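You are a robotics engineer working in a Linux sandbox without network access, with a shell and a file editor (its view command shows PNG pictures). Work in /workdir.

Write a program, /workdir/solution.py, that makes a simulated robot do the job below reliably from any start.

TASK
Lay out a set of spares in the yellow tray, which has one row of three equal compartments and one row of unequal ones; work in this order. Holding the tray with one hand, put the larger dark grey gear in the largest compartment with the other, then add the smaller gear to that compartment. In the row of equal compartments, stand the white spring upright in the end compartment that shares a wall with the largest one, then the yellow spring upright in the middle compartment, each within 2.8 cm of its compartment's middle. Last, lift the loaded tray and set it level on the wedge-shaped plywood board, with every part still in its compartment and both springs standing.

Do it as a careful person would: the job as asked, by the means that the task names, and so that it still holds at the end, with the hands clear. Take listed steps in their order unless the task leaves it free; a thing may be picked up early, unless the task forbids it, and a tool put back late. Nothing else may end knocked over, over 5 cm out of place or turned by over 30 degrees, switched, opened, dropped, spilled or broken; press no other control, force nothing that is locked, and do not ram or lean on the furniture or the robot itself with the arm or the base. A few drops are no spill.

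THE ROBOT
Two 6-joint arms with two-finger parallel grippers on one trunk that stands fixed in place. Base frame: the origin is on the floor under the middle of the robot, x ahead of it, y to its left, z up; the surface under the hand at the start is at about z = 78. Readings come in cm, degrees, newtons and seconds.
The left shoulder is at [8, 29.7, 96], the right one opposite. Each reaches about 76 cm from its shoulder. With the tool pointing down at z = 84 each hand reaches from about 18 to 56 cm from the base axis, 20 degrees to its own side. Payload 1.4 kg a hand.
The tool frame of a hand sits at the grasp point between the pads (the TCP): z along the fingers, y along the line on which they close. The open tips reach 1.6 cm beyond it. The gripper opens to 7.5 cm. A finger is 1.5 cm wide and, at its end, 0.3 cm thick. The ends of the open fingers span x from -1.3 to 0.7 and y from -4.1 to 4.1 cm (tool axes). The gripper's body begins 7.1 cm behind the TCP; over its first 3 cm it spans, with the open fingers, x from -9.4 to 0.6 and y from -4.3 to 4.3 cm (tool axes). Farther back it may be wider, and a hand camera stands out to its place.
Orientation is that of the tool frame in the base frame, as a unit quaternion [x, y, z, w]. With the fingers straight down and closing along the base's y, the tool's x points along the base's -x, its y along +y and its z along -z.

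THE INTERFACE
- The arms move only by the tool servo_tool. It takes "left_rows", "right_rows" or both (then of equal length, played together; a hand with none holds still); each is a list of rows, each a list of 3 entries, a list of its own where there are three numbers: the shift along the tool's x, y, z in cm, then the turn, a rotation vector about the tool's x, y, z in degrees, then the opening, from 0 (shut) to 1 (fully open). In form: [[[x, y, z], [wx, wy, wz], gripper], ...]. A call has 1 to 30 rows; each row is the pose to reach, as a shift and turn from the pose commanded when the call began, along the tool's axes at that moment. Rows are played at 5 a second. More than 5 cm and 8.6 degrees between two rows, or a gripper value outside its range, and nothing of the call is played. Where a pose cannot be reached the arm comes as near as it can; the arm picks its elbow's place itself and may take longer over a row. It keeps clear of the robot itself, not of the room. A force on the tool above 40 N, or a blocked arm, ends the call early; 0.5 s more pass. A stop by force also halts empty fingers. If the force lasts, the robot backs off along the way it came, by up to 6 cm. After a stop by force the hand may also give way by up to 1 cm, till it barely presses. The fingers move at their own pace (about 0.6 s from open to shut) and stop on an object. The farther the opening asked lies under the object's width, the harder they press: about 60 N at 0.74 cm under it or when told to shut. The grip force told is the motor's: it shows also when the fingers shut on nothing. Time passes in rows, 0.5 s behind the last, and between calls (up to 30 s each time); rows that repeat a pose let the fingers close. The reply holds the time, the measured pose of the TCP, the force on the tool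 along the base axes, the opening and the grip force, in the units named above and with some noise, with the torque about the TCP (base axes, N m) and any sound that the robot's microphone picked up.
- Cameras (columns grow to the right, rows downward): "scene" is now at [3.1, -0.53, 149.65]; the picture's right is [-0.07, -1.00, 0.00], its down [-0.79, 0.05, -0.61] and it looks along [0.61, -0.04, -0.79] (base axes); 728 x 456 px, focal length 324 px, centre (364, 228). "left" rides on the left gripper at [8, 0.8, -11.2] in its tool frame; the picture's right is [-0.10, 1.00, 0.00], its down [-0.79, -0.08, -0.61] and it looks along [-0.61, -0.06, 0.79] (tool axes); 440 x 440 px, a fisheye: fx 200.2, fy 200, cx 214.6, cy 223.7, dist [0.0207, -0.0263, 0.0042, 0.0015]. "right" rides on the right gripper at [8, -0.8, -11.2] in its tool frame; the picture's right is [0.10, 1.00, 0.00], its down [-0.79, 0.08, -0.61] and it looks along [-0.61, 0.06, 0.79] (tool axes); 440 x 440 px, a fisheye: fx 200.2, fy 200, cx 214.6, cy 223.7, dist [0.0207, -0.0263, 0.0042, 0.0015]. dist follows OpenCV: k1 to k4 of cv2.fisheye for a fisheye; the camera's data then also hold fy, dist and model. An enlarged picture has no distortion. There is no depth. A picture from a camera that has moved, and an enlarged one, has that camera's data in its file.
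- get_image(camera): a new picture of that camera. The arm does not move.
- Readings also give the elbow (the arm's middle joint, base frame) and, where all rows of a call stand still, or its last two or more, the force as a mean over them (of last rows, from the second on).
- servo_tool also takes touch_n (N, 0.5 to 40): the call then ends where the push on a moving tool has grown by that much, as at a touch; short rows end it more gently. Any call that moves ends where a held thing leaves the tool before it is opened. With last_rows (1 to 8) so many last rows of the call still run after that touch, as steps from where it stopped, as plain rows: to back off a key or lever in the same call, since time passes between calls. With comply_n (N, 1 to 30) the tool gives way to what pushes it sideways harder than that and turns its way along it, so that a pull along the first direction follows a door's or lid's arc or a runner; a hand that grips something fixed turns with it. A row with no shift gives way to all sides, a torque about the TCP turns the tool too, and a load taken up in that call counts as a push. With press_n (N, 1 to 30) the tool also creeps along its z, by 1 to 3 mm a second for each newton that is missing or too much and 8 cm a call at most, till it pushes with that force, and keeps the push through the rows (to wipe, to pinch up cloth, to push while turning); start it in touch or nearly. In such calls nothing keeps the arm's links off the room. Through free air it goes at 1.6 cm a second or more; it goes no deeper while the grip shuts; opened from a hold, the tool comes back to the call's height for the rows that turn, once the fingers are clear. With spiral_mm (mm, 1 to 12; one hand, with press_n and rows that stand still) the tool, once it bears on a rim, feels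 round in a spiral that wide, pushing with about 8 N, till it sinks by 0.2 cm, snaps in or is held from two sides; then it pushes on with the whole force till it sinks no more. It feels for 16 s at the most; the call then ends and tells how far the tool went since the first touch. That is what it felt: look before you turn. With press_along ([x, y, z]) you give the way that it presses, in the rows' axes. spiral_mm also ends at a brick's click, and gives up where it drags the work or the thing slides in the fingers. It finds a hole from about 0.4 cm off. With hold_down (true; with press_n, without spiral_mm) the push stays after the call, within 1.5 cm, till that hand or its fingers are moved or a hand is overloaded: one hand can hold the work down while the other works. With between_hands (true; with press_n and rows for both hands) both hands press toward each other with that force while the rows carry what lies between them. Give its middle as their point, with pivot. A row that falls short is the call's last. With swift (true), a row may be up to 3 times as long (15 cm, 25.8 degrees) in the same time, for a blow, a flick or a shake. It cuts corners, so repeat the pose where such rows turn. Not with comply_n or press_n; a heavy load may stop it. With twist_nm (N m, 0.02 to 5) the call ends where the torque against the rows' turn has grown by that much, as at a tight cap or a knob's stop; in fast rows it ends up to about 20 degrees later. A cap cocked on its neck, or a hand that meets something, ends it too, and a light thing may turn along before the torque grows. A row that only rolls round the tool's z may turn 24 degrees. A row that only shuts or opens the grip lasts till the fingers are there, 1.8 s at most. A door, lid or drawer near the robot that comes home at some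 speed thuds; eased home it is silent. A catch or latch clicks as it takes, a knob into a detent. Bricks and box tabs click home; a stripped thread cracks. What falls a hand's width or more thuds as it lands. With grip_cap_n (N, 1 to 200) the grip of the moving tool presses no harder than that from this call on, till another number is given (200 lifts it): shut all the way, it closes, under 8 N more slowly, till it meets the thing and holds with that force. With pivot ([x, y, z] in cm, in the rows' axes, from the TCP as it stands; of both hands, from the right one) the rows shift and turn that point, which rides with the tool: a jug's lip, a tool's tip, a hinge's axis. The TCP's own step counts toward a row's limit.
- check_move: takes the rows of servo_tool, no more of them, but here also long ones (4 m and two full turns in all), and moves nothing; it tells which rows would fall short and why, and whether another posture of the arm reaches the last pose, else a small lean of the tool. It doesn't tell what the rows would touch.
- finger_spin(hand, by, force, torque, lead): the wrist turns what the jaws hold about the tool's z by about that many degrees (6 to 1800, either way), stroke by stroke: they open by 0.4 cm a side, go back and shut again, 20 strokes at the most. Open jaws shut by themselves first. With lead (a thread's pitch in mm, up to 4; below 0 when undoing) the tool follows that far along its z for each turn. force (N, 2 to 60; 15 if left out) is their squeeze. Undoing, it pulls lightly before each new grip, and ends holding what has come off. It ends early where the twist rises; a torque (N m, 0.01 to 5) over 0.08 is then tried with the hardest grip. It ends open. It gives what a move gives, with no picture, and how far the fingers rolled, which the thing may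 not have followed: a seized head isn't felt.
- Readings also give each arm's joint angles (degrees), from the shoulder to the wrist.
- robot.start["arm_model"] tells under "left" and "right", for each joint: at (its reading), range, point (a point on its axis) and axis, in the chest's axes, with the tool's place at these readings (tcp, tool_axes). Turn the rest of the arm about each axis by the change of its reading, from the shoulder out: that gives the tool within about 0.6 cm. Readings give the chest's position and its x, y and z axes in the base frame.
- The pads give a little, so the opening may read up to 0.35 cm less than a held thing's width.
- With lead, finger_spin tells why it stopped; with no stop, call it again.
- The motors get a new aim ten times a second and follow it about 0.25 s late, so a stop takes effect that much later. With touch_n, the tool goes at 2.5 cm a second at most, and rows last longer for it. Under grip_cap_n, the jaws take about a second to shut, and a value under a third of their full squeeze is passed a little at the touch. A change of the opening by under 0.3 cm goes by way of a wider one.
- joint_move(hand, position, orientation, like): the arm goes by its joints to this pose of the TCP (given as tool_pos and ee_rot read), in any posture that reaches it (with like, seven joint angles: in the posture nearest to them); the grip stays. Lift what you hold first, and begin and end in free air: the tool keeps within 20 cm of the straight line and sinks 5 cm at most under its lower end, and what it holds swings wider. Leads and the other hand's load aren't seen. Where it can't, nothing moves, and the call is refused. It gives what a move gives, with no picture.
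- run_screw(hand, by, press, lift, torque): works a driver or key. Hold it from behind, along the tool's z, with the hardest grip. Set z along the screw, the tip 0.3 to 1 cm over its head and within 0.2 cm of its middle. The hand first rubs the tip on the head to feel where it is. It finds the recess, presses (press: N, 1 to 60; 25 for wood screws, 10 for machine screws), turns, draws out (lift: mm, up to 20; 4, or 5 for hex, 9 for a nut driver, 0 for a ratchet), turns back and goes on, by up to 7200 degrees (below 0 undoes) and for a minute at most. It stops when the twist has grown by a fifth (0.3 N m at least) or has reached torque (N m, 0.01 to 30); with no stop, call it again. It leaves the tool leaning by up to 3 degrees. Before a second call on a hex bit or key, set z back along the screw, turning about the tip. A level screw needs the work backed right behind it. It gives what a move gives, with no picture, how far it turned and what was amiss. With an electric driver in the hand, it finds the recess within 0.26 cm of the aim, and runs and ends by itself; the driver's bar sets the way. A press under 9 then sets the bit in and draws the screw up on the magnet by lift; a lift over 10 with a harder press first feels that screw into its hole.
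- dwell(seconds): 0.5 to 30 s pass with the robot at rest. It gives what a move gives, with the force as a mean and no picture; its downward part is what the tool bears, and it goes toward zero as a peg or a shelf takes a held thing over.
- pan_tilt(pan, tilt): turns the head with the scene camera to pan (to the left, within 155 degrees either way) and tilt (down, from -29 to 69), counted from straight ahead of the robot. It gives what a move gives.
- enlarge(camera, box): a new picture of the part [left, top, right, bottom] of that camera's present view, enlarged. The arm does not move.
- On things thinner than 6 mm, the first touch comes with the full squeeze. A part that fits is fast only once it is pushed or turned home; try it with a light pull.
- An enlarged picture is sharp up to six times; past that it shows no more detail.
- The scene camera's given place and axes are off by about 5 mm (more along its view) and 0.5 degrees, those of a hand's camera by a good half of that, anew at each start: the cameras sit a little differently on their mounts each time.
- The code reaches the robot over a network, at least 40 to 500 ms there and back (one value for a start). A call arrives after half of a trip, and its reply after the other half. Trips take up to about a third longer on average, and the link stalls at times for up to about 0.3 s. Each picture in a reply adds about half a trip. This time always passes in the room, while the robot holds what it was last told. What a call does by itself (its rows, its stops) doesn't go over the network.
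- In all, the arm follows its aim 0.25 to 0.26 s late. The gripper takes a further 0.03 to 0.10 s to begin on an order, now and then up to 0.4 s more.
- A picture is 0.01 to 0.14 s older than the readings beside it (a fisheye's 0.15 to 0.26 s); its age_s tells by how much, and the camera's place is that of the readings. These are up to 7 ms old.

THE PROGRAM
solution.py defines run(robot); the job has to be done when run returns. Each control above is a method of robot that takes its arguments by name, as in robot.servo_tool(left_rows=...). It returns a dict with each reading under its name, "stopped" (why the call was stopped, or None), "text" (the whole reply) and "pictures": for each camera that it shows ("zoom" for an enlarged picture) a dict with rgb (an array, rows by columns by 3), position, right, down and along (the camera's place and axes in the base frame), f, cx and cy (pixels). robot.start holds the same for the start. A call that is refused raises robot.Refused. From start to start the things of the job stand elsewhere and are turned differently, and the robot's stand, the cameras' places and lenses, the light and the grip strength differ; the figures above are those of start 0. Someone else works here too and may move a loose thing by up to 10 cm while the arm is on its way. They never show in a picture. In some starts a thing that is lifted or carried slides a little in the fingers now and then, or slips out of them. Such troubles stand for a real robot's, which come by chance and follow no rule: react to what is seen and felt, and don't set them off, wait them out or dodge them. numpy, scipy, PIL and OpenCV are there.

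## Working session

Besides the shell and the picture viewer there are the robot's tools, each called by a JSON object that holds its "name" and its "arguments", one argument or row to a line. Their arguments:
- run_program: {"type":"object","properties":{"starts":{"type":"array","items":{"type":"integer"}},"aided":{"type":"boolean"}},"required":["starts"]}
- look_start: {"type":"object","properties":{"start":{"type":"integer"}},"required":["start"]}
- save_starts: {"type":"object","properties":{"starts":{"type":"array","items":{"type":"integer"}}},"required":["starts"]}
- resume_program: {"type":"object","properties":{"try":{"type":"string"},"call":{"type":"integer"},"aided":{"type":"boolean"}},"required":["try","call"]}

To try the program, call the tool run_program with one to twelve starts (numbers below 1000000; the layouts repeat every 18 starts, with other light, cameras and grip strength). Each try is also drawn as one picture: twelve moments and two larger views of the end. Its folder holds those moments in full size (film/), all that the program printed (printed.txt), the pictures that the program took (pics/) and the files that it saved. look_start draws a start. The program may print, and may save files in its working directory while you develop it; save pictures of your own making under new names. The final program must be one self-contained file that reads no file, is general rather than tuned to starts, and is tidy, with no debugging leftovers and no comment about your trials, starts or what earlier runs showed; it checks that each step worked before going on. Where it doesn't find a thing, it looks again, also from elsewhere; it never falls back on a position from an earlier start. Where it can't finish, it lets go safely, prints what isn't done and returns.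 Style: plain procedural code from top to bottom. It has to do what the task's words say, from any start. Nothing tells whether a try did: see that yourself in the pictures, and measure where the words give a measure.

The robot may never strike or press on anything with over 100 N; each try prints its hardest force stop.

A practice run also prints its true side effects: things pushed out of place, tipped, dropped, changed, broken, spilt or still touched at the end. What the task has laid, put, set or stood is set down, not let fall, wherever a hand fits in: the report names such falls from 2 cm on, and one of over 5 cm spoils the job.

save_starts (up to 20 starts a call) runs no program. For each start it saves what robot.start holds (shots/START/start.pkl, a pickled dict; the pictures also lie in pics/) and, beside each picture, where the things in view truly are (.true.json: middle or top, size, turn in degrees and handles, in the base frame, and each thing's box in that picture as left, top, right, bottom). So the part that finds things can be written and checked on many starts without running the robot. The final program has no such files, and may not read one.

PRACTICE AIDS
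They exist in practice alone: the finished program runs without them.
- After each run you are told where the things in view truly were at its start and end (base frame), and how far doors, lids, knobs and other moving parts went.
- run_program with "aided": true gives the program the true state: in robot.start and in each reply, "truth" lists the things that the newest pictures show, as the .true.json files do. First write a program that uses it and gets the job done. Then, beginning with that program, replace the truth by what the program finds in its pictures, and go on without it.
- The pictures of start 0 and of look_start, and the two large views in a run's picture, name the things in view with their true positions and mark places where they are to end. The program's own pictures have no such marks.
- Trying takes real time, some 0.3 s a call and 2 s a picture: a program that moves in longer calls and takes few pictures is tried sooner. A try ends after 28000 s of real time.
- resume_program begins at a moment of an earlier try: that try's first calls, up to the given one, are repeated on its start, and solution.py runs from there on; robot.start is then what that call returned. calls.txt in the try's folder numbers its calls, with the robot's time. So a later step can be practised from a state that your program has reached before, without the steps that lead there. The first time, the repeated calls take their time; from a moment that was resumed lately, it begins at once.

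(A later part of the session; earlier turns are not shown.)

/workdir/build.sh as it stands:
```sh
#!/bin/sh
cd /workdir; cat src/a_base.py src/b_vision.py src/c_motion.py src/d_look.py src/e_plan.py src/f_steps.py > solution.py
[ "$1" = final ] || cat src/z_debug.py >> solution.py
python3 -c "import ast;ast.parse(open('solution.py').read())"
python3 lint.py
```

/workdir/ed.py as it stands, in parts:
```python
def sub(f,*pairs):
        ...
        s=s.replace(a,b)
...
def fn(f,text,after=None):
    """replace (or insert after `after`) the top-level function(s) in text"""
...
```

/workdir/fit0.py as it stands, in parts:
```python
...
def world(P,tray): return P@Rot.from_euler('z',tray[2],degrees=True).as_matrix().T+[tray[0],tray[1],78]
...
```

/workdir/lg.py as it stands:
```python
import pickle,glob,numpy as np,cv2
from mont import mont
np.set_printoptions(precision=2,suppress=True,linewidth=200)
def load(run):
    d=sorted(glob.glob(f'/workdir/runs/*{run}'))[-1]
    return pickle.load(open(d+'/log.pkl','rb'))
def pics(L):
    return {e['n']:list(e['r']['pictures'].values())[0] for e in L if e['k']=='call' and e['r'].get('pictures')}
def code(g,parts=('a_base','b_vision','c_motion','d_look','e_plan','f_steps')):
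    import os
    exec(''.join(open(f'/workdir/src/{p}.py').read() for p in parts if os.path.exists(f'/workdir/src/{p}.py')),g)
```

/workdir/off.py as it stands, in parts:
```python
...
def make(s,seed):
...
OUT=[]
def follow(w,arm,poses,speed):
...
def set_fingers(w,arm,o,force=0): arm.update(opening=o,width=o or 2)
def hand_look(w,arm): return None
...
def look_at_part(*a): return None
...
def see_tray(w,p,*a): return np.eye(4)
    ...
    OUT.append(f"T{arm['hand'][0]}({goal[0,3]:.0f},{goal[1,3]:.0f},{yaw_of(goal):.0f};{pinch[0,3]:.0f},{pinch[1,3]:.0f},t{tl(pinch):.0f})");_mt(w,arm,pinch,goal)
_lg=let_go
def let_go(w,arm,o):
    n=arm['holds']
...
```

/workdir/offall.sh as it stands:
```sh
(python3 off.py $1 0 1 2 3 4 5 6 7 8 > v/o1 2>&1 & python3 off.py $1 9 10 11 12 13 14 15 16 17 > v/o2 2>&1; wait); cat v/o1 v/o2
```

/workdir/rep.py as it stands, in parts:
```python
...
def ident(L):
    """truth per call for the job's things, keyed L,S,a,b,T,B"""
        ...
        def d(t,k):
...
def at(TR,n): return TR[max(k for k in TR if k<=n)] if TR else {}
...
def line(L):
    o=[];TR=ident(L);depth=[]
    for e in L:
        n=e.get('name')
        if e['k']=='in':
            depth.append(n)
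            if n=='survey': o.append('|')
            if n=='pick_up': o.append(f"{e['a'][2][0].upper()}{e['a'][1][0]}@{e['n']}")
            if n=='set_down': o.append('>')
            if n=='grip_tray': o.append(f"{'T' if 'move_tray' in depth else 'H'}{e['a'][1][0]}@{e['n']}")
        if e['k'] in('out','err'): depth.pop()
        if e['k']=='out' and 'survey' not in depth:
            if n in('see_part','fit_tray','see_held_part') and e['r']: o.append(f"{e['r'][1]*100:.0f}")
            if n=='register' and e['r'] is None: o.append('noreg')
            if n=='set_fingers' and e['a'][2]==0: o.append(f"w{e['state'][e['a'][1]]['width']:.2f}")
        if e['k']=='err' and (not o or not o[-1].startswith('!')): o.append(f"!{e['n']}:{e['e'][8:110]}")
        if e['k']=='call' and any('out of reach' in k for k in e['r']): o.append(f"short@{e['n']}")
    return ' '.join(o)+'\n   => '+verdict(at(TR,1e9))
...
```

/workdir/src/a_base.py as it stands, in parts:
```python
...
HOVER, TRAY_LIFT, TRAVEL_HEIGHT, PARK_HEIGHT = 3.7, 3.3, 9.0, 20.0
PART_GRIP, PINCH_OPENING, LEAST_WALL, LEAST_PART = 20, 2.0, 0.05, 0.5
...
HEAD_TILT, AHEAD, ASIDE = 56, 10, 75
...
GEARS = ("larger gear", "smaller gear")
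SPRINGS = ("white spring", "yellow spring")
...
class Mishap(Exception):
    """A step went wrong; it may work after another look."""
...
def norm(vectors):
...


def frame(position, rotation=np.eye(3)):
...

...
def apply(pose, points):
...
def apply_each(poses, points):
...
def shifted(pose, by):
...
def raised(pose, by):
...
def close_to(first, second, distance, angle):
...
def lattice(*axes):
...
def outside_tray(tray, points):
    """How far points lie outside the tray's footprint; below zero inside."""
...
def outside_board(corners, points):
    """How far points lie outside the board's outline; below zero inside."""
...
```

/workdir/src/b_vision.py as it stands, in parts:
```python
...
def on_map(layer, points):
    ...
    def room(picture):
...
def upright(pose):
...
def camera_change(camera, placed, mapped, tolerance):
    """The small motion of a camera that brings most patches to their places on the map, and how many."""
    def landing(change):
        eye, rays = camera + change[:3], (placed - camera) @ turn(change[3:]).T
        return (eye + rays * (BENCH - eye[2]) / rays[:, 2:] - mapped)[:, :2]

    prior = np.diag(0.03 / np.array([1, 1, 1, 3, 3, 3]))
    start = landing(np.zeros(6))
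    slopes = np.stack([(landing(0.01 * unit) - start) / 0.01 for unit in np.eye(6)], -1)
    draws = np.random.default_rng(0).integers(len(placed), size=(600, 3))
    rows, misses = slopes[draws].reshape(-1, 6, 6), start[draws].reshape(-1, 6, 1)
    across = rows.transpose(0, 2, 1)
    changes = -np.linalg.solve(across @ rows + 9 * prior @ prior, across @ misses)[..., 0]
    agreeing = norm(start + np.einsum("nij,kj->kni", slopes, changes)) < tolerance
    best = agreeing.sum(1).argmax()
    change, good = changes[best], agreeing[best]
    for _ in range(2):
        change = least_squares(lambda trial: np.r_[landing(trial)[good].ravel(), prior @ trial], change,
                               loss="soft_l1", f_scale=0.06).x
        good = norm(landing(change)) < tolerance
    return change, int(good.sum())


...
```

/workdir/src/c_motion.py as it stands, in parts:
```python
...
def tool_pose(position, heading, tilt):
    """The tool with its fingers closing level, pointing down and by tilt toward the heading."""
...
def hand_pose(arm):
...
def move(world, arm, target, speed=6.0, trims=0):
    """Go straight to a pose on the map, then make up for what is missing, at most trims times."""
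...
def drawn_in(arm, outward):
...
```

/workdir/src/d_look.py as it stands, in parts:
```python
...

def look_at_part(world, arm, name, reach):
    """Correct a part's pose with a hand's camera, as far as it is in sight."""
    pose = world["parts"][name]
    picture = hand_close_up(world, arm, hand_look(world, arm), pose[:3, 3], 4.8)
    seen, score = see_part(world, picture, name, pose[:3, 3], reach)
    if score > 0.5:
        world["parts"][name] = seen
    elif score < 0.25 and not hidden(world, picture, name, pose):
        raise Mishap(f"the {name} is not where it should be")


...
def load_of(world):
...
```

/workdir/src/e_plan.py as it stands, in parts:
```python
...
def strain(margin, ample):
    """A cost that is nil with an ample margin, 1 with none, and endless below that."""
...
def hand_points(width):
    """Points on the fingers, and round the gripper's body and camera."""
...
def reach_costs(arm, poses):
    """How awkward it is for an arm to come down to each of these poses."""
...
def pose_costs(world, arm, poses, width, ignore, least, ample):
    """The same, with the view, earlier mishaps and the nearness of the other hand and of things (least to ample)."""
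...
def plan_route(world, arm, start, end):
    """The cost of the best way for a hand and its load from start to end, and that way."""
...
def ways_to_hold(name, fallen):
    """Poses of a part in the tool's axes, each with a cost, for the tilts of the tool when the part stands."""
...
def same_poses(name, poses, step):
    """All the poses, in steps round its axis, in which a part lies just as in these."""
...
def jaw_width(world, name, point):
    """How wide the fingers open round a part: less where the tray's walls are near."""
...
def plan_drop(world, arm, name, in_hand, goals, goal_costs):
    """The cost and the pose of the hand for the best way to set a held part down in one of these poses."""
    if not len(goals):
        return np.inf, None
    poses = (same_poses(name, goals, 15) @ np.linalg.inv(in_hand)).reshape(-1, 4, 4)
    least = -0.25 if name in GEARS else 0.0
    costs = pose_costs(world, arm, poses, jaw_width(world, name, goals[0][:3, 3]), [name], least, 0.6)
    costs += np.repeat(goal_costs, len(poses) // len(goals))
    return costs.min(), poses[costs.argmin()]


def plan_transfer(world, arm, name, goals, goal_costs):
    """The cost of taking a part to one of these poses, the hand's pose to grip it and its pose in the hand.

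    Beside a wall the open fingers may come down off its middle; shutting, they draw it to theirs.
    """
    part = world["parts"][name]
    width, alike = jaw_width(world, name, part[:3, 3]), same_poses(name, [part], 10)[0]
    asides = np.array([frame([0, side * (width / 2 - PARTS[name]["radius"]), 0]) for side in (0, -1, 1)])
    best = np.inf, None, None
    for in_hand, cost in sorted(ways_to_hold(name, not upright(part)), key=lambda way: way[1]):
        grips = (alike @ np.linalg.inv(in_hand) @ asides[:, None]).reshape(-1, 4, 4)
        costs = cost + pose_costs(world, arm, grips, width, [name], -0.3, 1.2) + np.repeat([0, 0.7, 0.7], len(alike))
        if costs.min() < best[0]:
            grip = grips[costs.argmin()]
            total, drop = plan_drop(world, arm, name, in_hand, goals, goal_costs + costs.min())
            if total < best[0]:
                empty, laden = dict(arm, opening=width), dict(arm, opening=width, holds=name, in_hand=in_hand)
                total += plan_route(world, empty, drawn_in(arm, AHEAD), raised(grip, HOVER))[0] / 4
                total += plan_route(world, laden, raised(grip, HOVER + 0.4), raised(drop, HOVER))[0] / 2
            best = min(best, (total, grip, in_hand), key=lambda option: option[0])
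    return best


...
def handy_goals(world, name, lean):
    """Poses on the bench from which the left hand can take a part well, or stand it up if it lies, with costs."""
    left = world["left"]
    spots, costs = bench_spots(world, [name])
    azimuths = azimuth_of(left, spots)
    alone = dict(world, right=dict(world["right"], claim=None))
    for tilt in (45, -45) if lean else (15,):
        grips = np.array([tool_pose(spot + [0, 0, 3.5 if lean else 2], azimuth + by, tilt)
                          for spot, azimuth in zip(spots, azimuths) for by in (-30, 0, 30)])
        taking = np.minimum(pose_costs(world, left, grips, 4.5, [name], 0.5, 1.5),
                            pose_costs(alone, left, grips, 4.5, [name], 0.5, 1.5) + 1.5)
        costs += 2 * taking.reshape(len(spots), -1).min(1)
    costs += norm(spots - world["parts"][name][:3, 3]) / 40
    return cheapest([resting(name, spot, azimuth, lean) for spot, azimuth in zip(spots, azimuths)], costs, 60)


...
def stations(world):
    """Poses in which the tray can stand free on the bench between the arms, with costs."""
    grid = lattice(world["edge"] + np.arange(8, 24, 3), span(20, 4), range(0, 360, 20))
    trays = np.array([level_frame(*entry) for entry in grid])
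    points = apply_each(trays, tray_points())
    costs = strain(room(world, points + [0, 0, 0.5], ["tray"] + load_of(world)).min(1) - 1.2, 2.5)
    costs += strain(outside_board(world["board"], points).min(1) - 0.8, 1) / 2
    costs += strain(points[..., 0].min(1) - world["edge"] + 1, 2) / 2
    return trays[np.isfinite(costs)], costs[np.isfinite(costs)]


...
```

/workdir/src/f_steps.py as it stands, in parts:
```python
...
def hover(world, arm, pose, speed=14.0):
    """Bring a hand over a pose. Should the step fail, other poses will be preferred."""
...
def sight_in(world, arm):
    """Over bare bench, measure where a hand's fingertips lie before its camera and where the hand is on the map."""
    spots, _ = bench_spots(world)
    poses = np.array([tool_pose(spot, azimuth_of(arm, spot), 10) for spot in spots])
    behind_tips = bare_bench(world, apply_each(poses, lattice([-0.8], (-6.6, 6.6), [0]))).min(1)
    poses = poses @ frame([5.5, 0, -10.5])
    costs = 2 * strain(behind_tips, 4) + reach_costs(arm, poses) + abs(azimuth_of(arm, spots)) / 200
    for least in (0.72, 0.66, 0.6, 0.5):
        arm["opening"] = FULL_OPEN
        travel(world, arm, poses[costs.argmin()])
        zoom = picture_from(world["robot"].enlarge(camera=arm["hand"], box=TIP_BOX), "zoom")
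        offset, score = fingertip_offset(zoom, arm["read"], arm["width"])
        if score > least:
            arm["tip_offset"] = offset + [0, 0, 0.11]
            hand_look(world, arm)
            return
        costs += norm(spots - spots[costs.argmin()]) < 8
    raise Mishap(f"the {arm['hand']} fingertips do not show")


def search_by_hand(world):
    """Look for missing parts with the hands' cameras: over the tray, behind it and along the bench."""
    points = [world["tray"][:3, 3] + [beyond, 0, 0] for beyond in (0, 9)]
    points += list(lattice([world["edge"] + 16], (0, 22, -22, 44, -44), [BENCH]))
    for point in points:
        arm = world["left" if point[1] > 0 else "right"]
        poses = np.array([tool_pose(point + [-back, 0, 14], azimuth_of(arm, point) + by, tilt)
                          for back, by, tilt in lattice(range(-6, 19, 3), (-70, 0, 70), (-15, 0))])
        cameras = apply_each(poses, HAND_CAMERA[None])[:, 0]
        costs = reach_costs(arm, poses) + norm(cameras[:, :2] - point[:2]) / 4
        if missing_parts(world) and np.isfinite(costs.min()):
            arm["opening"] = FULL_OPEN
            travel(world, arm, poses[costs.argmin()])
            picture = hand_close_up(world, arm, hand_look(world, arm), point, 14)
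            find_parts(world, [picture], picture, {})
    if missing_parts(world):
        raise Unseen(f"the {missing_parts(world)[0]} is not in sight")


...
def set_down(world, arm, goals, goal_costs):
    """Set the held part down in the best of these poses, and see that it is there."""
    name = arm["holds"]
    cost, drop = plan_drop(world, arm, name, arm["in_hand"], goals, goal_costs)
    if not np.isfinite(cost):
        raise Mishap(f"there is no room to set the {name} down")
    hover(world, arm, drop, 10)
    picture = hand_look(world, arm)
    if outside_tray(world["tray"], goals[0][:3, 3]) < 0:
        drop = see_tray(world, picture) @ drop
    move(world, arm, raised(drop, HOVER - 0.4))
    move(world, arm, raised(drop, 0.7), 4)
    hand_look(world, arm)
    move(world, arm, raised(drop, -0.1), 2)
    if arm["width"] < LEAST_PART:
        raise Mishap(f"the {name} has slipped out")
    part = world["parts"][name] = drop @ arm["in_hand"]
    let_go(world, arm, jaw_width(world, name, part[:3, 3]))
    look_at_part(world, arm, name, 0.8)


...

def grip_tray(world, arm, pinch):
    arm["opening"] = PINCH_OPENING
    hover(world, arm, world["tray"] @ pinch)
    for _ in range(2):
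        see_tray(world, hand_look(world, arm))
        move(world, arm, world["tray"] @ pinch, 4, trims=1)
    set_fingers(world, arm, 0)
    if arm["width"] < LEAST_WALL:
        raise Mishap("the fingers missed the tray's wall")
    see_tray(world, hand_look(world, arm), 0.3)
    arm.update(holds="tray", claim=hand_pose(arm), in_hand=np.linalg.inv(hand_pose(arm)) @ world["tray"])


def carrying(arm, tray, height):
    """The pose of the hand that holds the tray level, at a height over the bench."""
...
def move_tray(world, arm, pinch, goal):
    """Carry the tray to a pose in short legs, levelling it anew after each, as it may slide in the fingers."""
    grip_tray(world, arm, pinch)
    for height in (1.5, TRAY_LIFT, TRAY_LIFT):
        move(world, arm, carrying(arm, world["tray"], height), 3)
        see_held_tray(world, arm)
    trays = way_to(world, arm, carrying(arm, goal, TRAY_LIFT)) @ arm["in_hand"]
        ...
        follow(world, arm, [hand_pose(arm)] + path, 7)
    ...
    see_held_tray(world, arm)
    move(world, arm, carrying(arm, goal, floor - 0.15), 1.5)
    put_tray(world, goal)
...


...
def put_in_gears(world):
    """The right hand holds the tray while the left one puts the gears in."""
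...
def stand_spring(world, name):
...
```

{"name": "resume_program", "arguments": {
  "try": "013_start14",
  "call": 129
}}

```text
start 14: the program ran to its end; ended at 237 s after 30 calls; force stops 0; side effects: none; picture: runs/015_start14/film.png
truly, at the start (base frame, cm): pinion gear middle [46.0, -7.6, 78.7], turned -90.0 degrees; parts tray middle [52.1, 4.0, 79.5], turned 18.0 degrees; parts tray large compartment top [56.8, 2.2, 78.2], turned 18.0 degrees; pinion gear middle [54.2, 33.6, 78.7], turned -26.0 degrees; shock spring middle [61.1, 32.5, 80.2], turned -100.0 degrees; parts tray top [52.1, 4.0, 78.4], turned 18.0 degrees; shock spring middle [45.9, 17.7, 80.2], turned -136.0 degrees; plywood offcut middle [43.0, -33.2, 78.4], turned 1.0 degrees; insulating tape middle [51.0, 42.6, 78.9], turned -90.0 degrees
truly, at the end (base frame, cm): pinion gear middle [57.2, 8.6, 79.1], turned -83.0 degrees; parts tray middle [51.3, 7.4, 79.5], turned 60.0 degrees; parts tray large compartment top [56.0, 9.1, 78.2], turned 60.0 degrees; shock spring middle [61.1, 32.5, 80.2], turned -100.0 degrees; parts tray top [51.3, 7.4, 78.4], turned 60.0 degrees; shock spring middle [45.9, 17.7, 80.2], turned -136.0 degrees; plywood offcut middle [43.0, -33.2, 78.4], turned 1.0 degrees; insulating tape middle [51.0, 42.6, 78.9], turned -90.0 degrees; dusting brush middle [83.0, 39.0, 79.1], turned -4.0 degrees; front left wheel middle [82.2, 10.4, 88.0], turned -90.0 degrees; front left tyre warmer middle [82.2, 10.4, 87.9], turned -90.0 degrees; front left steering knuckle middle [83.2, 10.4, 88.2], turned to 0.0 degrees (shut -18.0, open 18.0); battery pack middle [92.0, 58.9, 79.1], turned -90.0 degrees; motor fan rotor middle [87.9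, 0.0, 87.6], turned to 0.0 degrees (shut 0.0, open 360.0); front left warmer lead middle [94.1, 3.1, 78.7]
truly, parts that move: rear left body pad turns from -12 (shut) to 12 (open) degrees: -0 at the start, -0 to -0 on the way, -0 at the end; front left steering knuckle turns from -18 (shut) to 18 (open) degrees: 0 at the start, 0 to 0 on the way, 0 at the end; motor fan rotor turns from 0 (shut) to 360 (open) degrees: 0 at the start, 0 to 0 on the way, 0 at the end
move
203.9 [-3.78 56.53 57.53 41.58] [60.7, 32.56, 82.39]
205.0 [-3.78 56.53 57.53 41.58] [60.7, 32.56, 82.39]
206.1 [-3.77 56.53 57.54 41.56] [60.7, 32.55, 82.38]
207.2 [-3.77 56.53 57.54 41.56] [60.7, 32.55, 82.38]
208.2 [-3.76 56.53 57.56 41.54] [60.7, 32.54, 82.37]
209.4 [-3.76 56.53 57.56 41.54] [60.7, 32.54, 82.37]
move
210.8 [-4.00 56.59 57.90 40.91] [60.77, 32.76, 82.2]
211.8 [-4.00 56.62 57.84 40.93] [60.78, 32.76, 82.2]
212.9 [-4.01 56.48 58.11 40.69] [60.78, 32.76, 82.21]
214.0 [-4.01 56.51 58.04 40.74] [60.79, 32.76, 82.22]
215.2 [-4.01 56.50 58.03 40.75] [60.79, 32.76, 82.23]
216.2 [-4.00 56.53 57.96 40.80] [60.8, 32.76, 82.24]
move
217.7 [-4.05 56.21 58.39 40.47] [60.8, 32.8, 82.34]
218.7 [-4.08 56.22 58.28 40.55] [60.81, 32.82, 82.37]
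219.8 [-4.08 56.22 58.28 40.55] [60.81, 32.82, 82.37]
221.0 [-4.08 56.19 58.34 40.53] [60.8, 32.82, 82.37]
222.1 [-4.09 56.19 58.32 40.55] [60.8, 32.83, 82.38]
223.1 [-4.09 56.19 58.32 40.55] [60.8, 32.83, 82.38]
move
224.5 [-4.20 55.57 59.12 40.72] [60.48, 32.84, 82.51]
225.7 [-4.21 55.59 59.05 40.77] [60.49, 32.85, 82.52]
226.8 [-4.21 55.59 59.05 40.77] [60.49, 32.85, 82.52]
227.8 [-4.21 55.59 59.03 40.79] [60.49, 32.85, 82.53]
228.9 [-4.22 55.59 59.02 40.81] [60.49, 32.86, 82.54]
230.0 [-4.22 55.59 59.02 40.81] [60.49, 32.86, 82.54]
move
231.6 [-4.24 56.02 57.94 39.70] [61.37, 32.95, 82.85]
232.7 [-4.24 56.04 57.87 39.75] [61.38, 32.95, 82.86]
233.8 [-4.25 56.04 57.86 39.75] [61.38, 32.96, 82.86]
234.9 [-4.25 56.08 57.81 39.78] [61.39, 32.96, 82.86]
236.0 [-4.25 56.08 57.81 39.78] [61.39, 32.96, 82.86]
237.1 [-4.25 56.11 57.75 39.81] [61.4, 32.96, 82.86]
```

```bash
cd /workdir && ./build.sh; cat > t24.py <<'E'
from rep import *
import collections
S=collections.defaultdict(list)
for r in sys.argv[1:]:
    r=os.path.basename(r);L=load(r);st=[];k=0
    for e in L:
        if e['k']=='in':
            st.append(e['name'])
            if e['name'] in('pick_up','set_down','grip_tray'): k=0
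            if e['name']=='move': k+=1;tg=e['a'][2];h=e['a'][1];a=e['state'][h];j=0
        if e['k'] in('out','err'): st.pop()
        if e['k']=='call' and st[-1]=='move' and st[-2] in('pick_up','set_down','grip_tray'):
            j+=1;a['read']=frame(e['r'][h+'_tool_pos'],Rotation.from_quat(e['r'][h+'_ee_rot']).as_matrix());S[st[-2],k,j].append(hand_pose(a)[:3,3]-tg[:3,3])
for k in sorted(S):
    v=np.array(S[k]);print(k,len(v),'xy',np.percentile(norm(v[:,:2]),[50,90,100]),'z',np.percentile(v[:,2],[0,10,50,90,100]))
E
python3 t24.py runs/013* runs/014*; python3 - <<'E'
import pickle,numpy as np
np.set_printoptions(precision=2,suppress=True,linewidth=200,sign=' ',floatmode='fixed')
D=[d for d in pickle.load(open('/workdir/v/D.pkl','rb')) if not d['stop']]
for j in range(4):
  for lo,hi in((-99,-8),(-8,-2.5),(-2.5,-.5),(.5,2.5),(2.5,8),(8,99)):
    v=[(d['cmd'][-1]-d['q'])[j] for d in D if lo<(d['cmd'][-1]-d['cmd'][max(0,len(d['cmd'])-8)])[j]<hi]
    print(j,lo,hi,len(v),np.percentile(v,[3,15,50,85,97]))
E
```

```text
('grip_tray', 1, 1) 40 xy [0.17 0.26 1.81] z [-0.57 -0.22 -0.11  0.14  2.05]
('grip_tray', 1, 2) 32 xy [0.16 0.4  0.48] z [-0.44 -0.38 -0.03  0.29  0.39]
('grip_tray', 2, 1) 32 xy [0.15 0.3  0.57] z [-0.58 -0.4  -0.13  0.11  0.47]
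('grip_tray', 2, 2) 28 xy [0.16 0.35 0.41] z [-0.55 -0.42  0.04  0.28  0.56]
('pick_up', 1, 1) 59 xy [0.14 0.28 0.59] z [-0.54 -0.18 -0.03  0.24  0.69]
('pick_up', 1, 2) 42 xy [0.14 0.42 0.52] z [-0.26 -0.16  0.04  0.24  0.44]
('pick_up', 2, 1) 39 xy [0.19 0.64 0.94] z [-0.67 -0.55 -0.19  0.09  0.23]
('pick_up', 2, 2) 34 xy [0.22 0.68 0.95] z [-0.66 -0.3   0.13  0.43  0.75]
('pick_up', 3, 1) 59 xy [0.15 0.36 0.64] z [-0.48 -0.19 -0.01  0.37  1.07]
('pick_up', 4, 1) 58 xy [0.18 0.39 0.93] z [-1.39 -0.68 -0.08  0.21  0.92]
('set_down', 1, 1) 55 xy [0.16 0.42 0.63] z [-1.06 -0.57 -0.14  0.44  1.06]
('set_down', 2, 1) 55 xy [0.15 0.32 0.58] z [-0.56 -0.28  0.09  0.41  0.74]
('set_down', 3, 1) 55 xy [0.12 0.34 0.61] z [-0.24 -0.01  0.16  0.42  1.03]
0 -99 -8 24 [-0.33 -0.29 -0.17 -0.01  0.10]
0 -8 -2.5 104 [-0.43 -0.26 -0.16 -0.07  0.08]
0 -2.5 -0.5 197 [-0.36 -0.26 -0.17 -0.09 -0.01]
0 0.5 2.5 162 [ 0.02  0.07  0.17  0.25  0.32]
0 2.5 8 85 [ 0.04  0.10  0.18  0.26  0.32]
0 8 99 60 [-0.04  0.09  0.18  0.29  0.34]
1 -99 -8 26 [-0.81 -0.67 -0.49  0.05  0.51]
1 -8 -2.5 224 [-1.43 -1.07 -0.76 -0.47  0.35]
1 -2.5 -0.5 228 [-1.77 -1.35 -0.86 -0.39  0.42]
1 0.5 2.5 254 [-0.12  0.31  0.62  0.87  1.21]
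1 2.5 8 160 [ 0.24  0.44  0.65  0.91  1.33]
1 8 99 113 [ 0.16  0.50  0.77  1.01  1.33]
2 -99 -8 235 [-1.19 -0.85 -0.45  0.20  0.76]
2 -8 -2.5 232 [-1.19 -0.84 -0.54 -0.17  0.33]
2 -2.5 -0.5 173 [-1.22 -0.86 -0.42 -0.07  0.49]
2 0.5 2.5 233 [-0.54 -0.09  0.19  0.57  1.04]
2 2.5 8 167 [-0.41 -0.10  0.25  0.70  1.04]
2 8 99 33 [-2.51 -0.21  0.29  0.50  0.63]
3 -99 -8 30 [-0.90 -0.61 -0.26  0.02  1.00]
3 -8 -2.5 235 [-1.56 -0.77 -0.39 -0.00  0.33]
3 -2.5 -0.5 224 [-1.30 -0.87 -0.38 -0.06  0.27]
3 0.5 2.5 133 [-0.95 -0.22  0.16  0.57  0.92]
3 2.5 8 237 [-0.64 -0.18  0.25  0.56  0.80]
3 8 99 212 [-0.40 -0.04  0.32  0.57  0.85]
```

```bash
cd /workdir && cat > t25.py <<'E'
from rep import *
import collections
S=collections.defaultdict(list);R=[]
for r in sys.argv[1:]:
    r=os.path.basename(r);L=load(r);st=[];k=0;TR=ident(L)
    for e in L:
        if e['k']=='in':
            st.append(e['name'])
            if e['name'] in('pick_up','set_down','grip_tray'): k=0;top=e['name']
            if e['name']=='hand_look': k+=1;h=e['a'][1];a=hand_pose(e['state'][h])
            if e['name']=='let_go' and st[-2] in('set_down','move_tray'): n0=e['n'];nm=e['state'][e['a'][1]]['holds'];hp=hand_pose(e['state'][e['a'][1]])[:3,3]
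        if e['k'] in('out','err'): st.pop()
        if e['k']=='out' and e['name']=='hand_look' and any(x in st for x in('pick_up','set_down','grip_tray')):
            S[top,k].append(hand_pose(e['state'][h])[:3,3]-a[:3,3])
        if e['k']=='out' and e['name']=='let_go' and st[-1] in('set_down','move_tray'):
            A,B=at(TR,n0),at(TR,e['n']);key={'t':'T','l':'L','s':'S'}.get(nm[0]) or min('ab',key=lambda q:norm(A[q]['centre']-hp))
            d=np.subtract(A[key]['centre'],B[key]['centre']);R.append((nm[0].upper(),d[2],norm(d[:2]),A[key]['tilt'],B[key]['tilt']))
for k in sorted(S):
    v=np.array(S[k]);print(k,len(v),'xy',np.percentile(norm(v[:,:2]),[50,90,100]),'z',np.percentile(v[:,2],[0,10,50,90,100]))
for c in 'LSWYT': print(c,*[f"{r[1]:.1f}/{r[2]:.1f}/t{r[3]}" for r in R if r[0]==c])
E
python3 t25.py runs/013* runs/014*
```

```text
('grip_tray', 1) 41 xy [0.27 0.67 1.44] z [-1.13 -0.35  0.03  0.36  0.88]
('grip_tray', 2) 40 xy [0.07 0.23 0.33] z [-0.13 -0.07 -0.01  0.05  0.11]
('grip_tray', 3) 39 xy [0.06 0.23 0.28] z [-0.15 -0.08 -0.01  0.02  0.06]
('pick_up', 1) 62 xy [0.25 0.67 2.36] z [-1.61 -0.24  0.1   0.36  2.37]
('pick_up', 2) 59 xy [0.07 0.22 0.84] z [-0.62 -0.06 -0.    0.04  0.11]
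('set_down', 1) 55 xy [0.34 0.78 1.21] z [-0.71 -0.27 -0.14  0.03  0.28]
('set_down', 2) 55 xy [0.11 0.24 0.27] z [-0.11 -0.03  0.03  0.1   0.26]
('set_down', 3) 55 xy [0.1  0.22 0.33] z [-0.21 -0.16 -0.09 -0.03  0.  ]
L 0.1/0.0/t1 0.0/0.0/t1 0.1/0.0/t0 0.0/0.0/t1 0.7/0.0/t1 0.1/0.0/t0 0.1/0.1/t1 0.0/0.0/t0 0.5/0.0/t1 0.0/0.0/t1 0.1/0.0/t0 0.4/0.1/t0 0.0/0.0/t0 0.0/0.0/t0 0.0/0.0/t1 0.1/0.0/t1 0.0/0.0/t1 0.1/0.0/t0 0.4/0.1/t2 0.1/0.0/t0 0.0/0.0/t0
S 0.9/0.0/t1 0.4/0.0/t1 0.2/0.1/t0 0.0/0.1/t0 0.1/0.1/t1 0.1/0.0/t0 0.0/0.0/t0 0.0/0.0/t0 0.0/0.0/t0 0.1/0.0/t0 0.0/0.0/t0 0.3/0.0/t1
W 0.1/0.0/t0 0.2/0.1/t0 0.1/0.0/t0 0.1/0.0/t0 0.1/0.1/t3 0.1/0.0/t0 0.1/0.1/t0 0.3/0.1/t0 0.1/0.0/t0 0.1/0.0/t0 0.4/0.0/t1
Y 0.1/0.0/t0 0.7/0.1/t1 0.1/0.0/t1 0.1/0.1/t1 0.1/0.1/t0 0.0/0.0/t0 0.1/0.1/t0 0.0/0.0/t0 0.1/0.1/t0 0.3/0.0/t1 0.1/0.0/t0
T 0.1/0.0/t0 0.2/0.1/t1 0.2/0.0/t1 0.2/0.1/t1 0.1/0.0/t0 0.1/0.0/t0 0.0/0.0/t0 0.0/0.0/t0 0.1/0.0/t0 0.1/0.0/t0 0.2/0.0/t1 0.1/0.0/t0 0.1/0.0/t0 0.1/0.0/t0 0.1/0.0/t0 0.0/0.0/t0 0.1/0.0/t1 0.1/0.0/t0 0.1/0.0/t0 0.2/0.0/t1 0.1/0.0/t0
```

```bash
cd /workdir && python3 - <<'E'
from ed import *
fn('c_motion','''def move(world, arm, target, speed=6.0):
    """Go straight to a pose on the map."""
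    if not close_to(hand_pose(arm), target, 0.14, 1.0):
        follow(world, arm, [hand_pose(arm), target], speed)


def lower(world, arm, target, speed):
    """Go down to a pose, and on if the joints stick short of it."""
    for _ in range(3):
        if hand_pose(arm)[2, 3] > target[2, 3] + 0.35:
            move(world, arm, target, speed)
''')
fn('f_steps','''def come_down(world, arm, locate):
    """Bring the hovering hand down to the pose that locate() finds, and give that pose.

    The joints stick in short moves, so after a miss the hand goes up again and aims off by as much.
    """
    allowance = np.zeros(3)
    for tolerance in (0.35, 0.45, 0.55):
        target = locate()
        move(world, arm, raised(target, HOVER - 0.4))
        move(world, arm, shifted(target, allowance), 4)
        target = locate()
        miss = target[:3, 3] - hand_pose(arm)[:3, 3]
        if norm(miss[:2]) < tolerance + 0.1 and miss[2] > -tolerance:
            return target
        allowance += np.clip(0.7 * miss, -0.4, 0.4)
        move(world, arm, raised(hand_pose(arm), HOVER))
    raise Mishap(f"the {arm['hand']} hand does not get down to its grip")


def pick_up(world, arm, name, grip, in_hand):
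    def locate():
        look_at_part(world, arm, name)
        if upright(world["parts"][name]) != upright(part):
            raise Mishap(f"the {name} does not lie as it seemed to")
        return shifted(grip, world["parts"][name][:3, 3] - part[:3, 3])

    part = world["parts"][name]
    arm["opening"] = jaw_width(world, name, part[:3, 3])
    hover(world, arm, grip)
    grip = come_down(world, arm, locate)
    set_fingers(world, arm, 0, PART_GRIP)
    if arm["width"] < LEAST_PART:
        raise Mishap(f"the fingers missed the {name}")
    short = np.minimum(grip[:3, 3] - hand_pose(arm)[:3, 3], [np.inf, np.inf, 0.1]) @ grip[:3, :3]
    arm["holds"], arm["in_hand"] = name, shifted(in_hand, short * [1, 0, 1])
    del world["parts"][name]
    move(world, arm, raised(grip, HOVER + 0.4))
''','search_by_hand')
sub('f_steps','''    move(world, arm, raised(drop, 0.7), 4)
    hand_look(world, arm)
    move(world, arm, raised(drop, -0.1), 2)
''','''    lower(world, arm, raised(drop, -0.1), 3)
''','look_at_part(world, arm, name, 0.8)','look_at_part(world, arm, name)',
'''def grip_tray(world, arm, pinch):
''','''def grip_tray(world, arm, pinch):
    def locate():
        see_tray(world, hand_look(world, arm))
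        return world["tray"] @ pinch

''','''    for _ in range(2):
        see_tray(world, hand_look(world, arm))
        move(world, arm, world["tray"] @ pinch, 4, trims=1)
''','''    come_down(world, arm, locate)
''','move(world, arm, carrying(arm, goal, floor - 0.15), 1.5)','lower(world, arm, carrying(arm, goal, floor - 0.15), 1.5)')
sub('d_look','def look_at_part(world, arm, name, reach):','def look_at_part(world, arm, name):','name, pose[:3, 3], reach)\n    if score > 0.5','name, pose[:3, 3], 0.9)\n    if score > 0.5')
sub('e_plan','''    for tilt in (45, -45) if lean else (15,):
        grips = np.array([tool_pose(spot + [0, 0, 3.5 if lean else 2], azimuth + by, tilt)
                          for spot, azimuth in zip(spots, azimuths) for by in (-30, 0, 30)])
''','''    for tilts in ([45], [-45]) if lean else ([15, 30],):
        grips = np.array([tool_pose(spot + [0, 0, 3.5 if lean else 2], azimuth + by, tilt)
                          for spot, azimuth in zip(spots, azimuths) for by, tilt in lattice((-30, 0, 30), tilts)])
''','''for spot, azimuth in zip(spots, azimuths)], costs, 60)''','''for spot, azimuth in zip(spots, azimuths)], costs, len(spots))''',
'''    least = -0.25 if name in GEARS else 0.0
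    costs = pose_costs(world, arm, poses, jaw_width(world, name, goals[0][:3, 3]), [name], least, 0.6)
    costs += np.repeat(goal_costs, len(poses) // len(goals))
    return costs.min(), poses[costs.argmin()]
''','''    costs = np.repeat(goal_costs, len(poses) // len(goals))
    likely = np.argsort(costs + reach_costs(arm, poses))[:600]
    least, width = -0.25 if name in GEARS else 0.0, jaw_width(world, name, goals[0][:3, 3])
    costs = costs[likely] + pose_costs(world, arm, poses[likely], width, [name], least, 0.6)
    return costs.min(), poses[likely[costs.argmin()]]
''','for side in (0, -1, 1)])','for side in (0, -0.6, 0.6)])',
'''    costs += strain(outside_board(world["board"], points).min(1) - 0.8, 1) / 2
''','''    behind = room(world, points + [3, 0, 0.5], ["tray", "clutter"] + load_of(world)).min(1)
    costs += 2 * strain(behind + 3, 6)  # a part close behind the tray is hard to get at
    costs += strain(outside_board(world["board"], points).min(1) - 0.8, 1) / 2
''',
'''costs = cost + pose_costs(world, arm, grips, width, [name], -0.3, 1.2) + np.repeat([0, 0.7, 0.7], len(alike))
''','''costs = cost + pose_costs(world, arm, grips, width, [name], -0.3, 1.2) + np.repeat([0, 1, 1], len(alike))
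        costs += 4 * strain(room(world, apply_each(grips, hand_points(width)), [name]).min(1) + 0.3, 0.7)
''')
E
./build.sh; grep -n "def look_at_part" off.py; python3 - <<'E'
s=open('/workdir/off.py').read()
s=s.replace("_lg=let_go\n","""_pu=pick_up
def pick_up(w,arm,n,g,ih):
    r=room(w,apply(g,hand_points(jaw_width(w,n,w['parts'][n][:3,3]))),[n]).min()
    if r<.6: OUT.append(f'(p{r:.1f})')
    _pu(w,arm,n,g,ih)
_lg=let_go
""")
open('/workdir/off.py','w').write(s)
E
time sh offall.sh 0
```

```text
56:def look_at_part(*a): return None
0  Tl(49,4,120;5,-0,t8) Ll[t15 r0.2 g2] Sl[t30 r0.5 g2] Wl[t15 r0.6] Yl[t15 r0.6] Tr(42,-21,150;-5,-2,t31) 5s
1  Tr(60,4,100;-3,4,t31) Lr[t20 @43,9] Ll[t35 r0.4 g3] Sl[t30 r-0.1 g4] Wl[t25 r0.6] Yl[t30 r0.5] Tr(52,-47,20;-8,4,t31) 3s
2  Tr(48,-4,100;5,0,t20) Lr[t30 @48,12] Ll[t15 r0.2 g2] Sl[t35 r0.3 g2] Wl[t15 r0.6] Yl[t25 r0.6] Tr(57,-43,110;-5,-2,t31) 4s
3  Tr(48,-4,140;5,-0,t8) Lr[t35 @56,6] Ll[t20 r0.2 g3] Sl[t30 r0.5 g2] Wl[t15 r0.8] Yl[t20 r0.8] Tr(55,-46,80;-5,-2,t31) 4s
4  Tl(48,8,120;0,-3,t8) Ll[t15 @43,21] Ll[t15 r0.2 g2] Sl[t30 r0.5 g2] Wl[t25 r0.7] Yl[t15 r0.6] Tr(48,-24,80;-5,-2,t31) 6s
5  Tl(50,0,100;-3,4,t20) Lr[t35 @48,15] Ll[t15 r0.2 g2] Sl[t30 r0.2 g2] Wl[t15 r0.6] Yl[t15 r0.6] Tr(57,-35,80;-5,-3,t20) 4s
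6  Tl(49,12,100;0,-3,t8) Ll[t15 @38,24] Ll[t10 r0.6 g3] Sl[t30 r0.2 g2] Wl[t15 r0.6] Yl[t15 r0.6] Tr(50,-14,130;-8,4,t20) 6s
7  Tl(46,8,160;-5,-4,t20) Ll[t20 @46,24] Ll[t15 r0.2 g2] Sl[t30 r0.5 g2] Wl[t15 r0.8] Yl[t15 r0.8] Tr(43,-31,150;-5,6,t20) 6s
8  Tl(49,4,120;5,-0,t8) Ll[t40 r0.1 g2] Sl[t25 r0.6 g3] Wl[t15 r0.6] Yl[t15 r0.6] Tr(43,-21,130;-5,-2,t31) 3s
9  Tl(46,-4,120;6,-0,t20) Lr[t35 @56,6] Ll[t20 r0.2 g3] Sl[t30 r0.5 g2] Wl[t15 r0.7] Yl[t15 r0.7] Tr(55,-27,70;-5,-3,t20) 5s
10  Ll[t15 @40,21] Ll[t10 r0.6 g3] Sl[t30 r0.2 g4] Wl[t10 r0.5] Yl[t10 r0.5] Tr(51,-13,60;-6,6,t20) 5s
11  Tl(46,12,40;-3,-6,t20) Ll[t15 @43,27] Ll[t5 r0.8 g3] Sl[t25 r0.1 g2] Wl[t10 r0.5] Yl[t10 r0.6] Tr(50,-29,10;-3,-6,t31) 8s
12  Tr(46,0,100;-8,-3,t8) Lr[t25 @40,15] Ll[t15 r0.2 g2] Sl[t10 r0.2 g3] Wl[t15 r0.6] Yl[t15 r0.6] Tr(46,-36,100;-5,-3,t20) 6s
13  Tl(46,0,120;6,-0,t31) Lr[t25 @38,12] Ll[t15 r0.2 g2] Sl[t30 r0.5 g2] Wl[t15 r0.7] Yl[t15 r0.7] Tr(56,-31,100;-5,-3,t20) 6s
14  Tl(40,4,100;-3,3,t8) Ll[t20 @53,6] Ll[t25 r0.4 g3] Sl[t10 r0.3 g3] Wl[t15 r0.6] Yl[t25 r0.7] Tr(44,-33,130;0,-3,t20) 5s
15  Tr(46,0,140;6,-0,t20) Lr[t40 @56,9] Ll[t20 r0.2 g3] Sl[t30 r0.5 g2] Wl[t15 r0.8] Yl[t25 r0.8] Tr(58,-38,90;-5,-2,t31) 5s
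16  Lr[t25 @38,15] Ll[t15 r0.2 g2] Sl[t30 r0.5 g2] Wl[t15 r0.7] Yl[t10 r0.8] Tr(52,-34,110;-5,-3,t20) 6s
17  Tl(46,8,120;0,-3,t8) Ll[t30 @56,18] Ll[t15 r0.2 g2] Sl[t30 r0.5 g2] Wl[t10 r0.5] Yl[t15 r0.6] Tr(47,-26,120;-5,-2,t31) 5s
real	0m53.836s
user	1m32.015s
sys	0m1.378s
```

```bash
cd /workdir && cat > t20.py <<'E'
import sys;sys.argv=['x']
from off import *
L=load('014_start15');w=L[-1]['world'];w['failed']=[]
put_in_gears(w);print(*OUT)
E
python3 t20.py; for s in 100 101 102; do sh offall.sh $s; done
```

```text
Lr[t25 @48,-9] Ll[t30 @61,15] Ll[t30 r0.3 g1] Sl[t10 r0.3 g1]
0 y[36. 44.]78 Yl[t55 r0.6] Tr(42,-21,150;-5,-2,t31) 6s
1 y[41. -3.]131 Yr[t55 r0.3] Tr(52,-47,20;-8,4,t31) 5s
2 y[43. 12.]3 Yl[t-45 @43,15] Yl[t20 r0.6] Tr(57,-43,110;-5,-2,t31) 9s
3 y[56. 12.]89 Yl[t55 r0.6] Tr(55,-46,80;-5,-2,t31) 6s
4 y[59. 24.]131 Yl[t-45 r0.0] Tr(48,-24,80;-5,-2,t31) 7s
5 w[51. 21.]-96 (p0.4) Wl[t-45 @53,21] Wl[t15 r0.6] Yl[t15 r0.6] Tr(57,-35,80;-5,-3,t20) 9s
6 w[55. 41.]-94 Wl[t55 r0.3] Yl[t15 r0.6] Tr(50,-14,130;-8,4,t20) 7s
7 y[56. 36.]-74 Yl[t-45 @56,36] Yl[t15 r0.8] Tr(43,-31,150;-5,6,t20) 10s
8 y[40. 33.]-50 Yl[t55 r0.6] Tr(43,-21,130;-5,-2,t31) 5s
9 y[39.  9.]157 Yr[t55 r0.3] Tr(55,-27,70;-5,-3,t20) 7s
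10 w[40. 34.]99 Wl[t55 r0.2] Yl[t10 r0.5] Tr(51,-13,60;-6,6,t20) 7s
11 w[55. 26.]78 (p0.0) Wl[t60 r0.2] Yl[t10 r0.6] Tr(50,-29,10;-3,-6,t31) 10s
12 w[53. 26.]37 Wl[t-45 r0.0] Yl[t15 r0.6] Tr(46,-36,100;-5,-3,t20) 8s
13 w[45. 20.]47 Wl[t55 r0.4] Yl[t15 r0.7] Tr(56,-31,100;-5,-3,t20) 8s
14 w[48. 15.]-25 (p0.5) Wl[t-45 r0.1] Yl[t25 r0.7] Tr(44,-33,130;0,-3,t20) 6s
15 w[46. 25.]120 Wl[t55 r0.6] Yl[t25 r0.8] Tr(58,-38,90;-5,-2,t31) 7s
16 w[54. 22.]123 again:ake the white spring again:ake the white spring FAIL neither hand could take the white spring 21s
17 y[54. 41.]117 Yl[t-50 r0.1] Tr(47,-26,120;-5,-2,t31) 6s
0 w[41. 42.]98 Wl[t55 r0.4] Yl[t15 r0.6] Tr(42,-21,150;-5,-2,t31) 6s
1 w[43.  2.]67 (p0.5) Wl[t55 r0.3] Yl[t30 r0.5] Tr(52,-47,20;-8,4,t31) 5s
2 y[57. 14.]84 Yl[t-45 @43,15] Yl[t20 r0.6] Tr(57,-43,110;-5,-2,t31) 8s
3 w[56. 22.]-85 Wl[t-45 @46,21] Wl[t15 r0.8] Yl[t20 r0.8] Tr(55,-46,80;-5,-2,t31) 8s
4 y[66. 18.]31 Yl[t-45 r0.0] Tr(48,-24,80;-5,-2,t31) 7s
5 w[51. 11.]-141 (p-0.1) Wl[t55 @56,18] Wl[t15 r0.6] Yl[t15 r0.6] Tr(57,-35,80;-5,-3,t20) 9s
6 w[49. 42.]-36 again:ake the white spring again:ake the white spring FAIL neither hand could take the white spring 17s
7 y[50. 18.]-141 (p0.1) Yl[t-45 @46,24] Yl[t15 r0.8] Tr(43,-31,150;-5,6,t20) 11s
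8 y[51. 34.]6 Yl[t-45 r0.0] Tr(43,-21,130;-5,-2,t31) 5s
9 w[47. 36.]133 Wl[t55 r0.4] Yl[t15 r0.7] Tr(55,-27,70;-5,-3,t20) 6s
10 w[45. 32.]90 Wl[t55 r0.2] Yl[t10 r0.5] Tr(51,-13,60;-6,6,t20) 7s
11 y[59. 31.]82 Yl[t60 r0.2] Tr(50,-29,10;-3,-6,t31) 10s
12 w[49. 22.]-133 Wl[t55 r0.3] Yl[t15 r0.6] Tr(46,-36,100;-5,-3,t20) 8s
13 w[57. 16.]-88 Wl[t55 r0.4] Yl[t15 r0.7] Tr(56,-31,100;-5,-3,t20) 7s
14 y[45. 20.]135 Yl[t-40 r0.0] Tr(44,-33,130;0,-3,t20) 6s
15 y[61. 28.]175 again:ke the yellow spring again:ke the yellow spring FAIL neither hand could take the yellow spring 16s
16 w[51. 22.]-22 Wl[t-40 r-0.0] Yl[t10 r0.8] Tr(52,-34,110;-5,-3,t20) 7s
17 w[53. 33.]-23 (p0.1) Wl[t-45 @46,33] Wl[t15 r0.6] Yl[t15 r0.6] Tr(47,-26,120;-5,-2,t31) 8s
0 w[40. 45.]114 Wl[t55 r0.4] Yl[t15 r0.6] Tr(42,-21,150;-5,-2,t31) 7s
1 w[43.  3.]154 Wr[t55 r0.3] Yl[t30 r0.5] Tr(52,-47,20;-8,4,t31) 5s
2 w[63. 20.]-66 Wl[t55 r0.6] Yl[t20 r0.6] Tr(57,-43,110;-5,-2,t31) 5s
3 w[59. 22.]26 Wl[t-40 r-0.0] Yl[t20 r0.8] Tr(55,-46,80;-5,-2,t31) 5s
4 y[57. 28.]-60 Yl[t55 r0.3] Tr(48,-24,80;-5,-2,t31) 8s
5 y[49. 25.]27 Yl[t-45 @48,24] Yl[t15 r0.6] Tr(57,-35,80;-5,-3,t20) 7s
6 w[60. 52.]34 Wl[t-50 r0.0] Yl[t15 r0.6] Tr(50,-14,130;-8,4,t20) 6s
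7 w[56. 34.]60 Wl[t55 r0.5] Yl[t15 r0.8] Tr(43,-31,150;-5,6,t20) 6s
8 w[44. 38.]163 Wl[t-45 r0.0] Yl[t15 r0.6] Tr(43,-21,130;-5,-2,t31) 4s
9 y[59. 32.]114 Yl[t-50 r0.1] Tr(55,-27,70;-5,-3,t20) 7s
10 w[45. 39.]-135 Wl[t-45 r0.0] Yl[t10 r0.5] Tr(51,-13,60;-6,6,t20) 7s
11 y[54. 35.]-67 Yl[t-50 r0.0] Tr(50,-29,10;-3,-6,t31) 10s
12 w[39. 28.]-165 Wl[t-45 r0.0] Yl[t15 r0.6] Tr(46,-36,100;-5,-3,t20) 8s
13 w[61. 17.]39 (p0.3) Wl[t-40 r0.0] Yl[t15 r0.7] Tr(56,-31,100;-5,-3,t20) 7s
14 w[39. 21.]166 Wl[t-45 r0.1] Yl[t25 r0.7] Tr(44,-33,130;0,-3,t20) 6s
15 w[56. 23.]-45 Wl[t-50 r0.0] Yl[t15 r0.8] Tr(58,-38,90;-5,-2,t31) 6s
16 w[57. 19.]-10 Wl[t-40 r-0.0] Yl[t10 r0.8] Tr(52,-34,110;-5,-3,t20) 6s
17 w[52. 37.]-142 (p0.4) Wl[t-45 r0.0] Yl[t15 r0.6] Tr(47,-26,120;-5,-2,t31) 5s
```

```bash
cd /workdir && cat > t20.py <<'E'
import sys;sys.argv=['x']
import off
from off import *
for seed,s in((100,16),(101,6),(101,15)):
    w,note=make(s,seed);put_in_gears(w);n,q=w['fall']
    if n==SPRINGS[1]: stand_spring(w,SPRINGS[0])
    w['parts'][n]=q;arm=w['left'];print(note,{k[0]:v[:2,3] for k,v in w['parts'].items()},on_map(w['clutter'],q[:3,3]),outside_tray(w['tray'],q[:3,3]))
    width, alike = jaw_width(w, n, q[:3, 3]), same_poses(n, [q], 10)[0];G=handy_goals(w,n,0)
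    o=[]
    for i,(ih,c) in enumerate(ways_to_hold(n,True)):
        g=alike@np.linalg.inv(ih);pc=pose_costs(w,arm,g,width,[n],-.3,1.2)
        if i%4==0: o.append(f"{-90+i//2*5}:{pc.min():.1f}/{pose_costs(w,arm,g,3.2,[n],-.3,1.2).min():.1f}/{plan_drop(w,arm,n,ih,*G)[0]:.1f}/{plan_route(w,dict(arm,opening=width),drawn_in(arm,AHEAD),raised(g[pc.argmin()],HOVER))[0]:.1f}")
    print(*o)
E
python3 t20.py
```

```text
w[54. 22.]123 {'w': array([54.  , 21.63]), 'y': array([45.5, 16. ]), 'l': array([43.88,  8.91]), 's': array([45.94,  6.62])} 11.0 12.855228366635467
-90:0.2/0.1/inf/0.0 -80:0.1/0.1/inf/0.0 -70:0.1/0.1/inf/0.0 -60:0.2/0.2/inf/0.0 -50:1.4/1.4/inf/0.0 -40:inf/inf/0.6/inf -30:inf/inf/0.4/inf -20:inf/inf/0.3/inf -10:inf/inf/0.2/inf 0:inf/inf/0.2/432.7 10:inf/inf/0.0/174.7 20:inf/inf/0.0/58.1 30:inf/inf/0.0/19.5 40:inf/inf/0.0/7.1 50:inf/inf/0.0/3.7 60:inf/inf/1.5/3.2 70:inf/inf/inf/4.3 80:inf/inf/inf/7.2 90:0.2/0.1/inf/0.0
w[49. 42.]-36 {'w': array([49.1 , 41.56]), 'y': array([49.6, 44.3]), 'l': array([50.26, 16.28]), 's': array([52.74, 17.89])} 13.437096247164249 21.091494312090408
-90:inf/inf/inf/inf -80:inf/inf/inf/inf -70:inf/inf/inf/1474.7 -60:inf/inf/inf/1300.3 -50:inf/inf/inf/inf -40:inf/inf/0.5/inf -30:inf/inf/0.4/inf -20:inf/inf/0.3/inf -10:inf/inf/0.2/inf 0:inf/inf/0.1/inf 10:inf/inf/0.1/inf 20:inf/inf/0.1/inf 30:inf/inf/0.1/inf 40:inf/inf/0.1/inf 50:inf/inf/0.1/inf 60:inf/inf/1.6/inf 70:3.1/2.5/inf/0.1 80:1.6/1.2/inf/0.1 90:0.9/0.9/inf/0.1
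y[61. 28.]175 {'y': array([61.03, 28.37]), 'l': array([43.49,  6.22]), 's': array([45.85,  4.24]), 'w': array([39.95,  0.96])} 2.592724864350674 24.994123276811518
-90:inf/inf/inf/inf -80:inf/inf/inf/inf -70:inf/2.4/inf/inf -60:inf/inf/inf/436.5 -50:inf/inf/inf/inf -40:inf/inf/0.7/458.0 -30:inf/inf/0.6/461.7 -20:inf/inf/0.5/451.4 -10:inf/inf/0.4/479.3 0:inf/inf/0.3/454.0 10:inf/inf/0.2/425.2 20:inf/inf/0.2/410.5 30:inf/inf/0.2/399.9 40:inf/inf/0.2/391.7 50:inf/inf/0.2/385.8 60:inf/inf/1.7/382.4 70:inf/inf/inf/381.2 80:inf/inf/inf/381.9 90:inf/inf/inf/384.2
```

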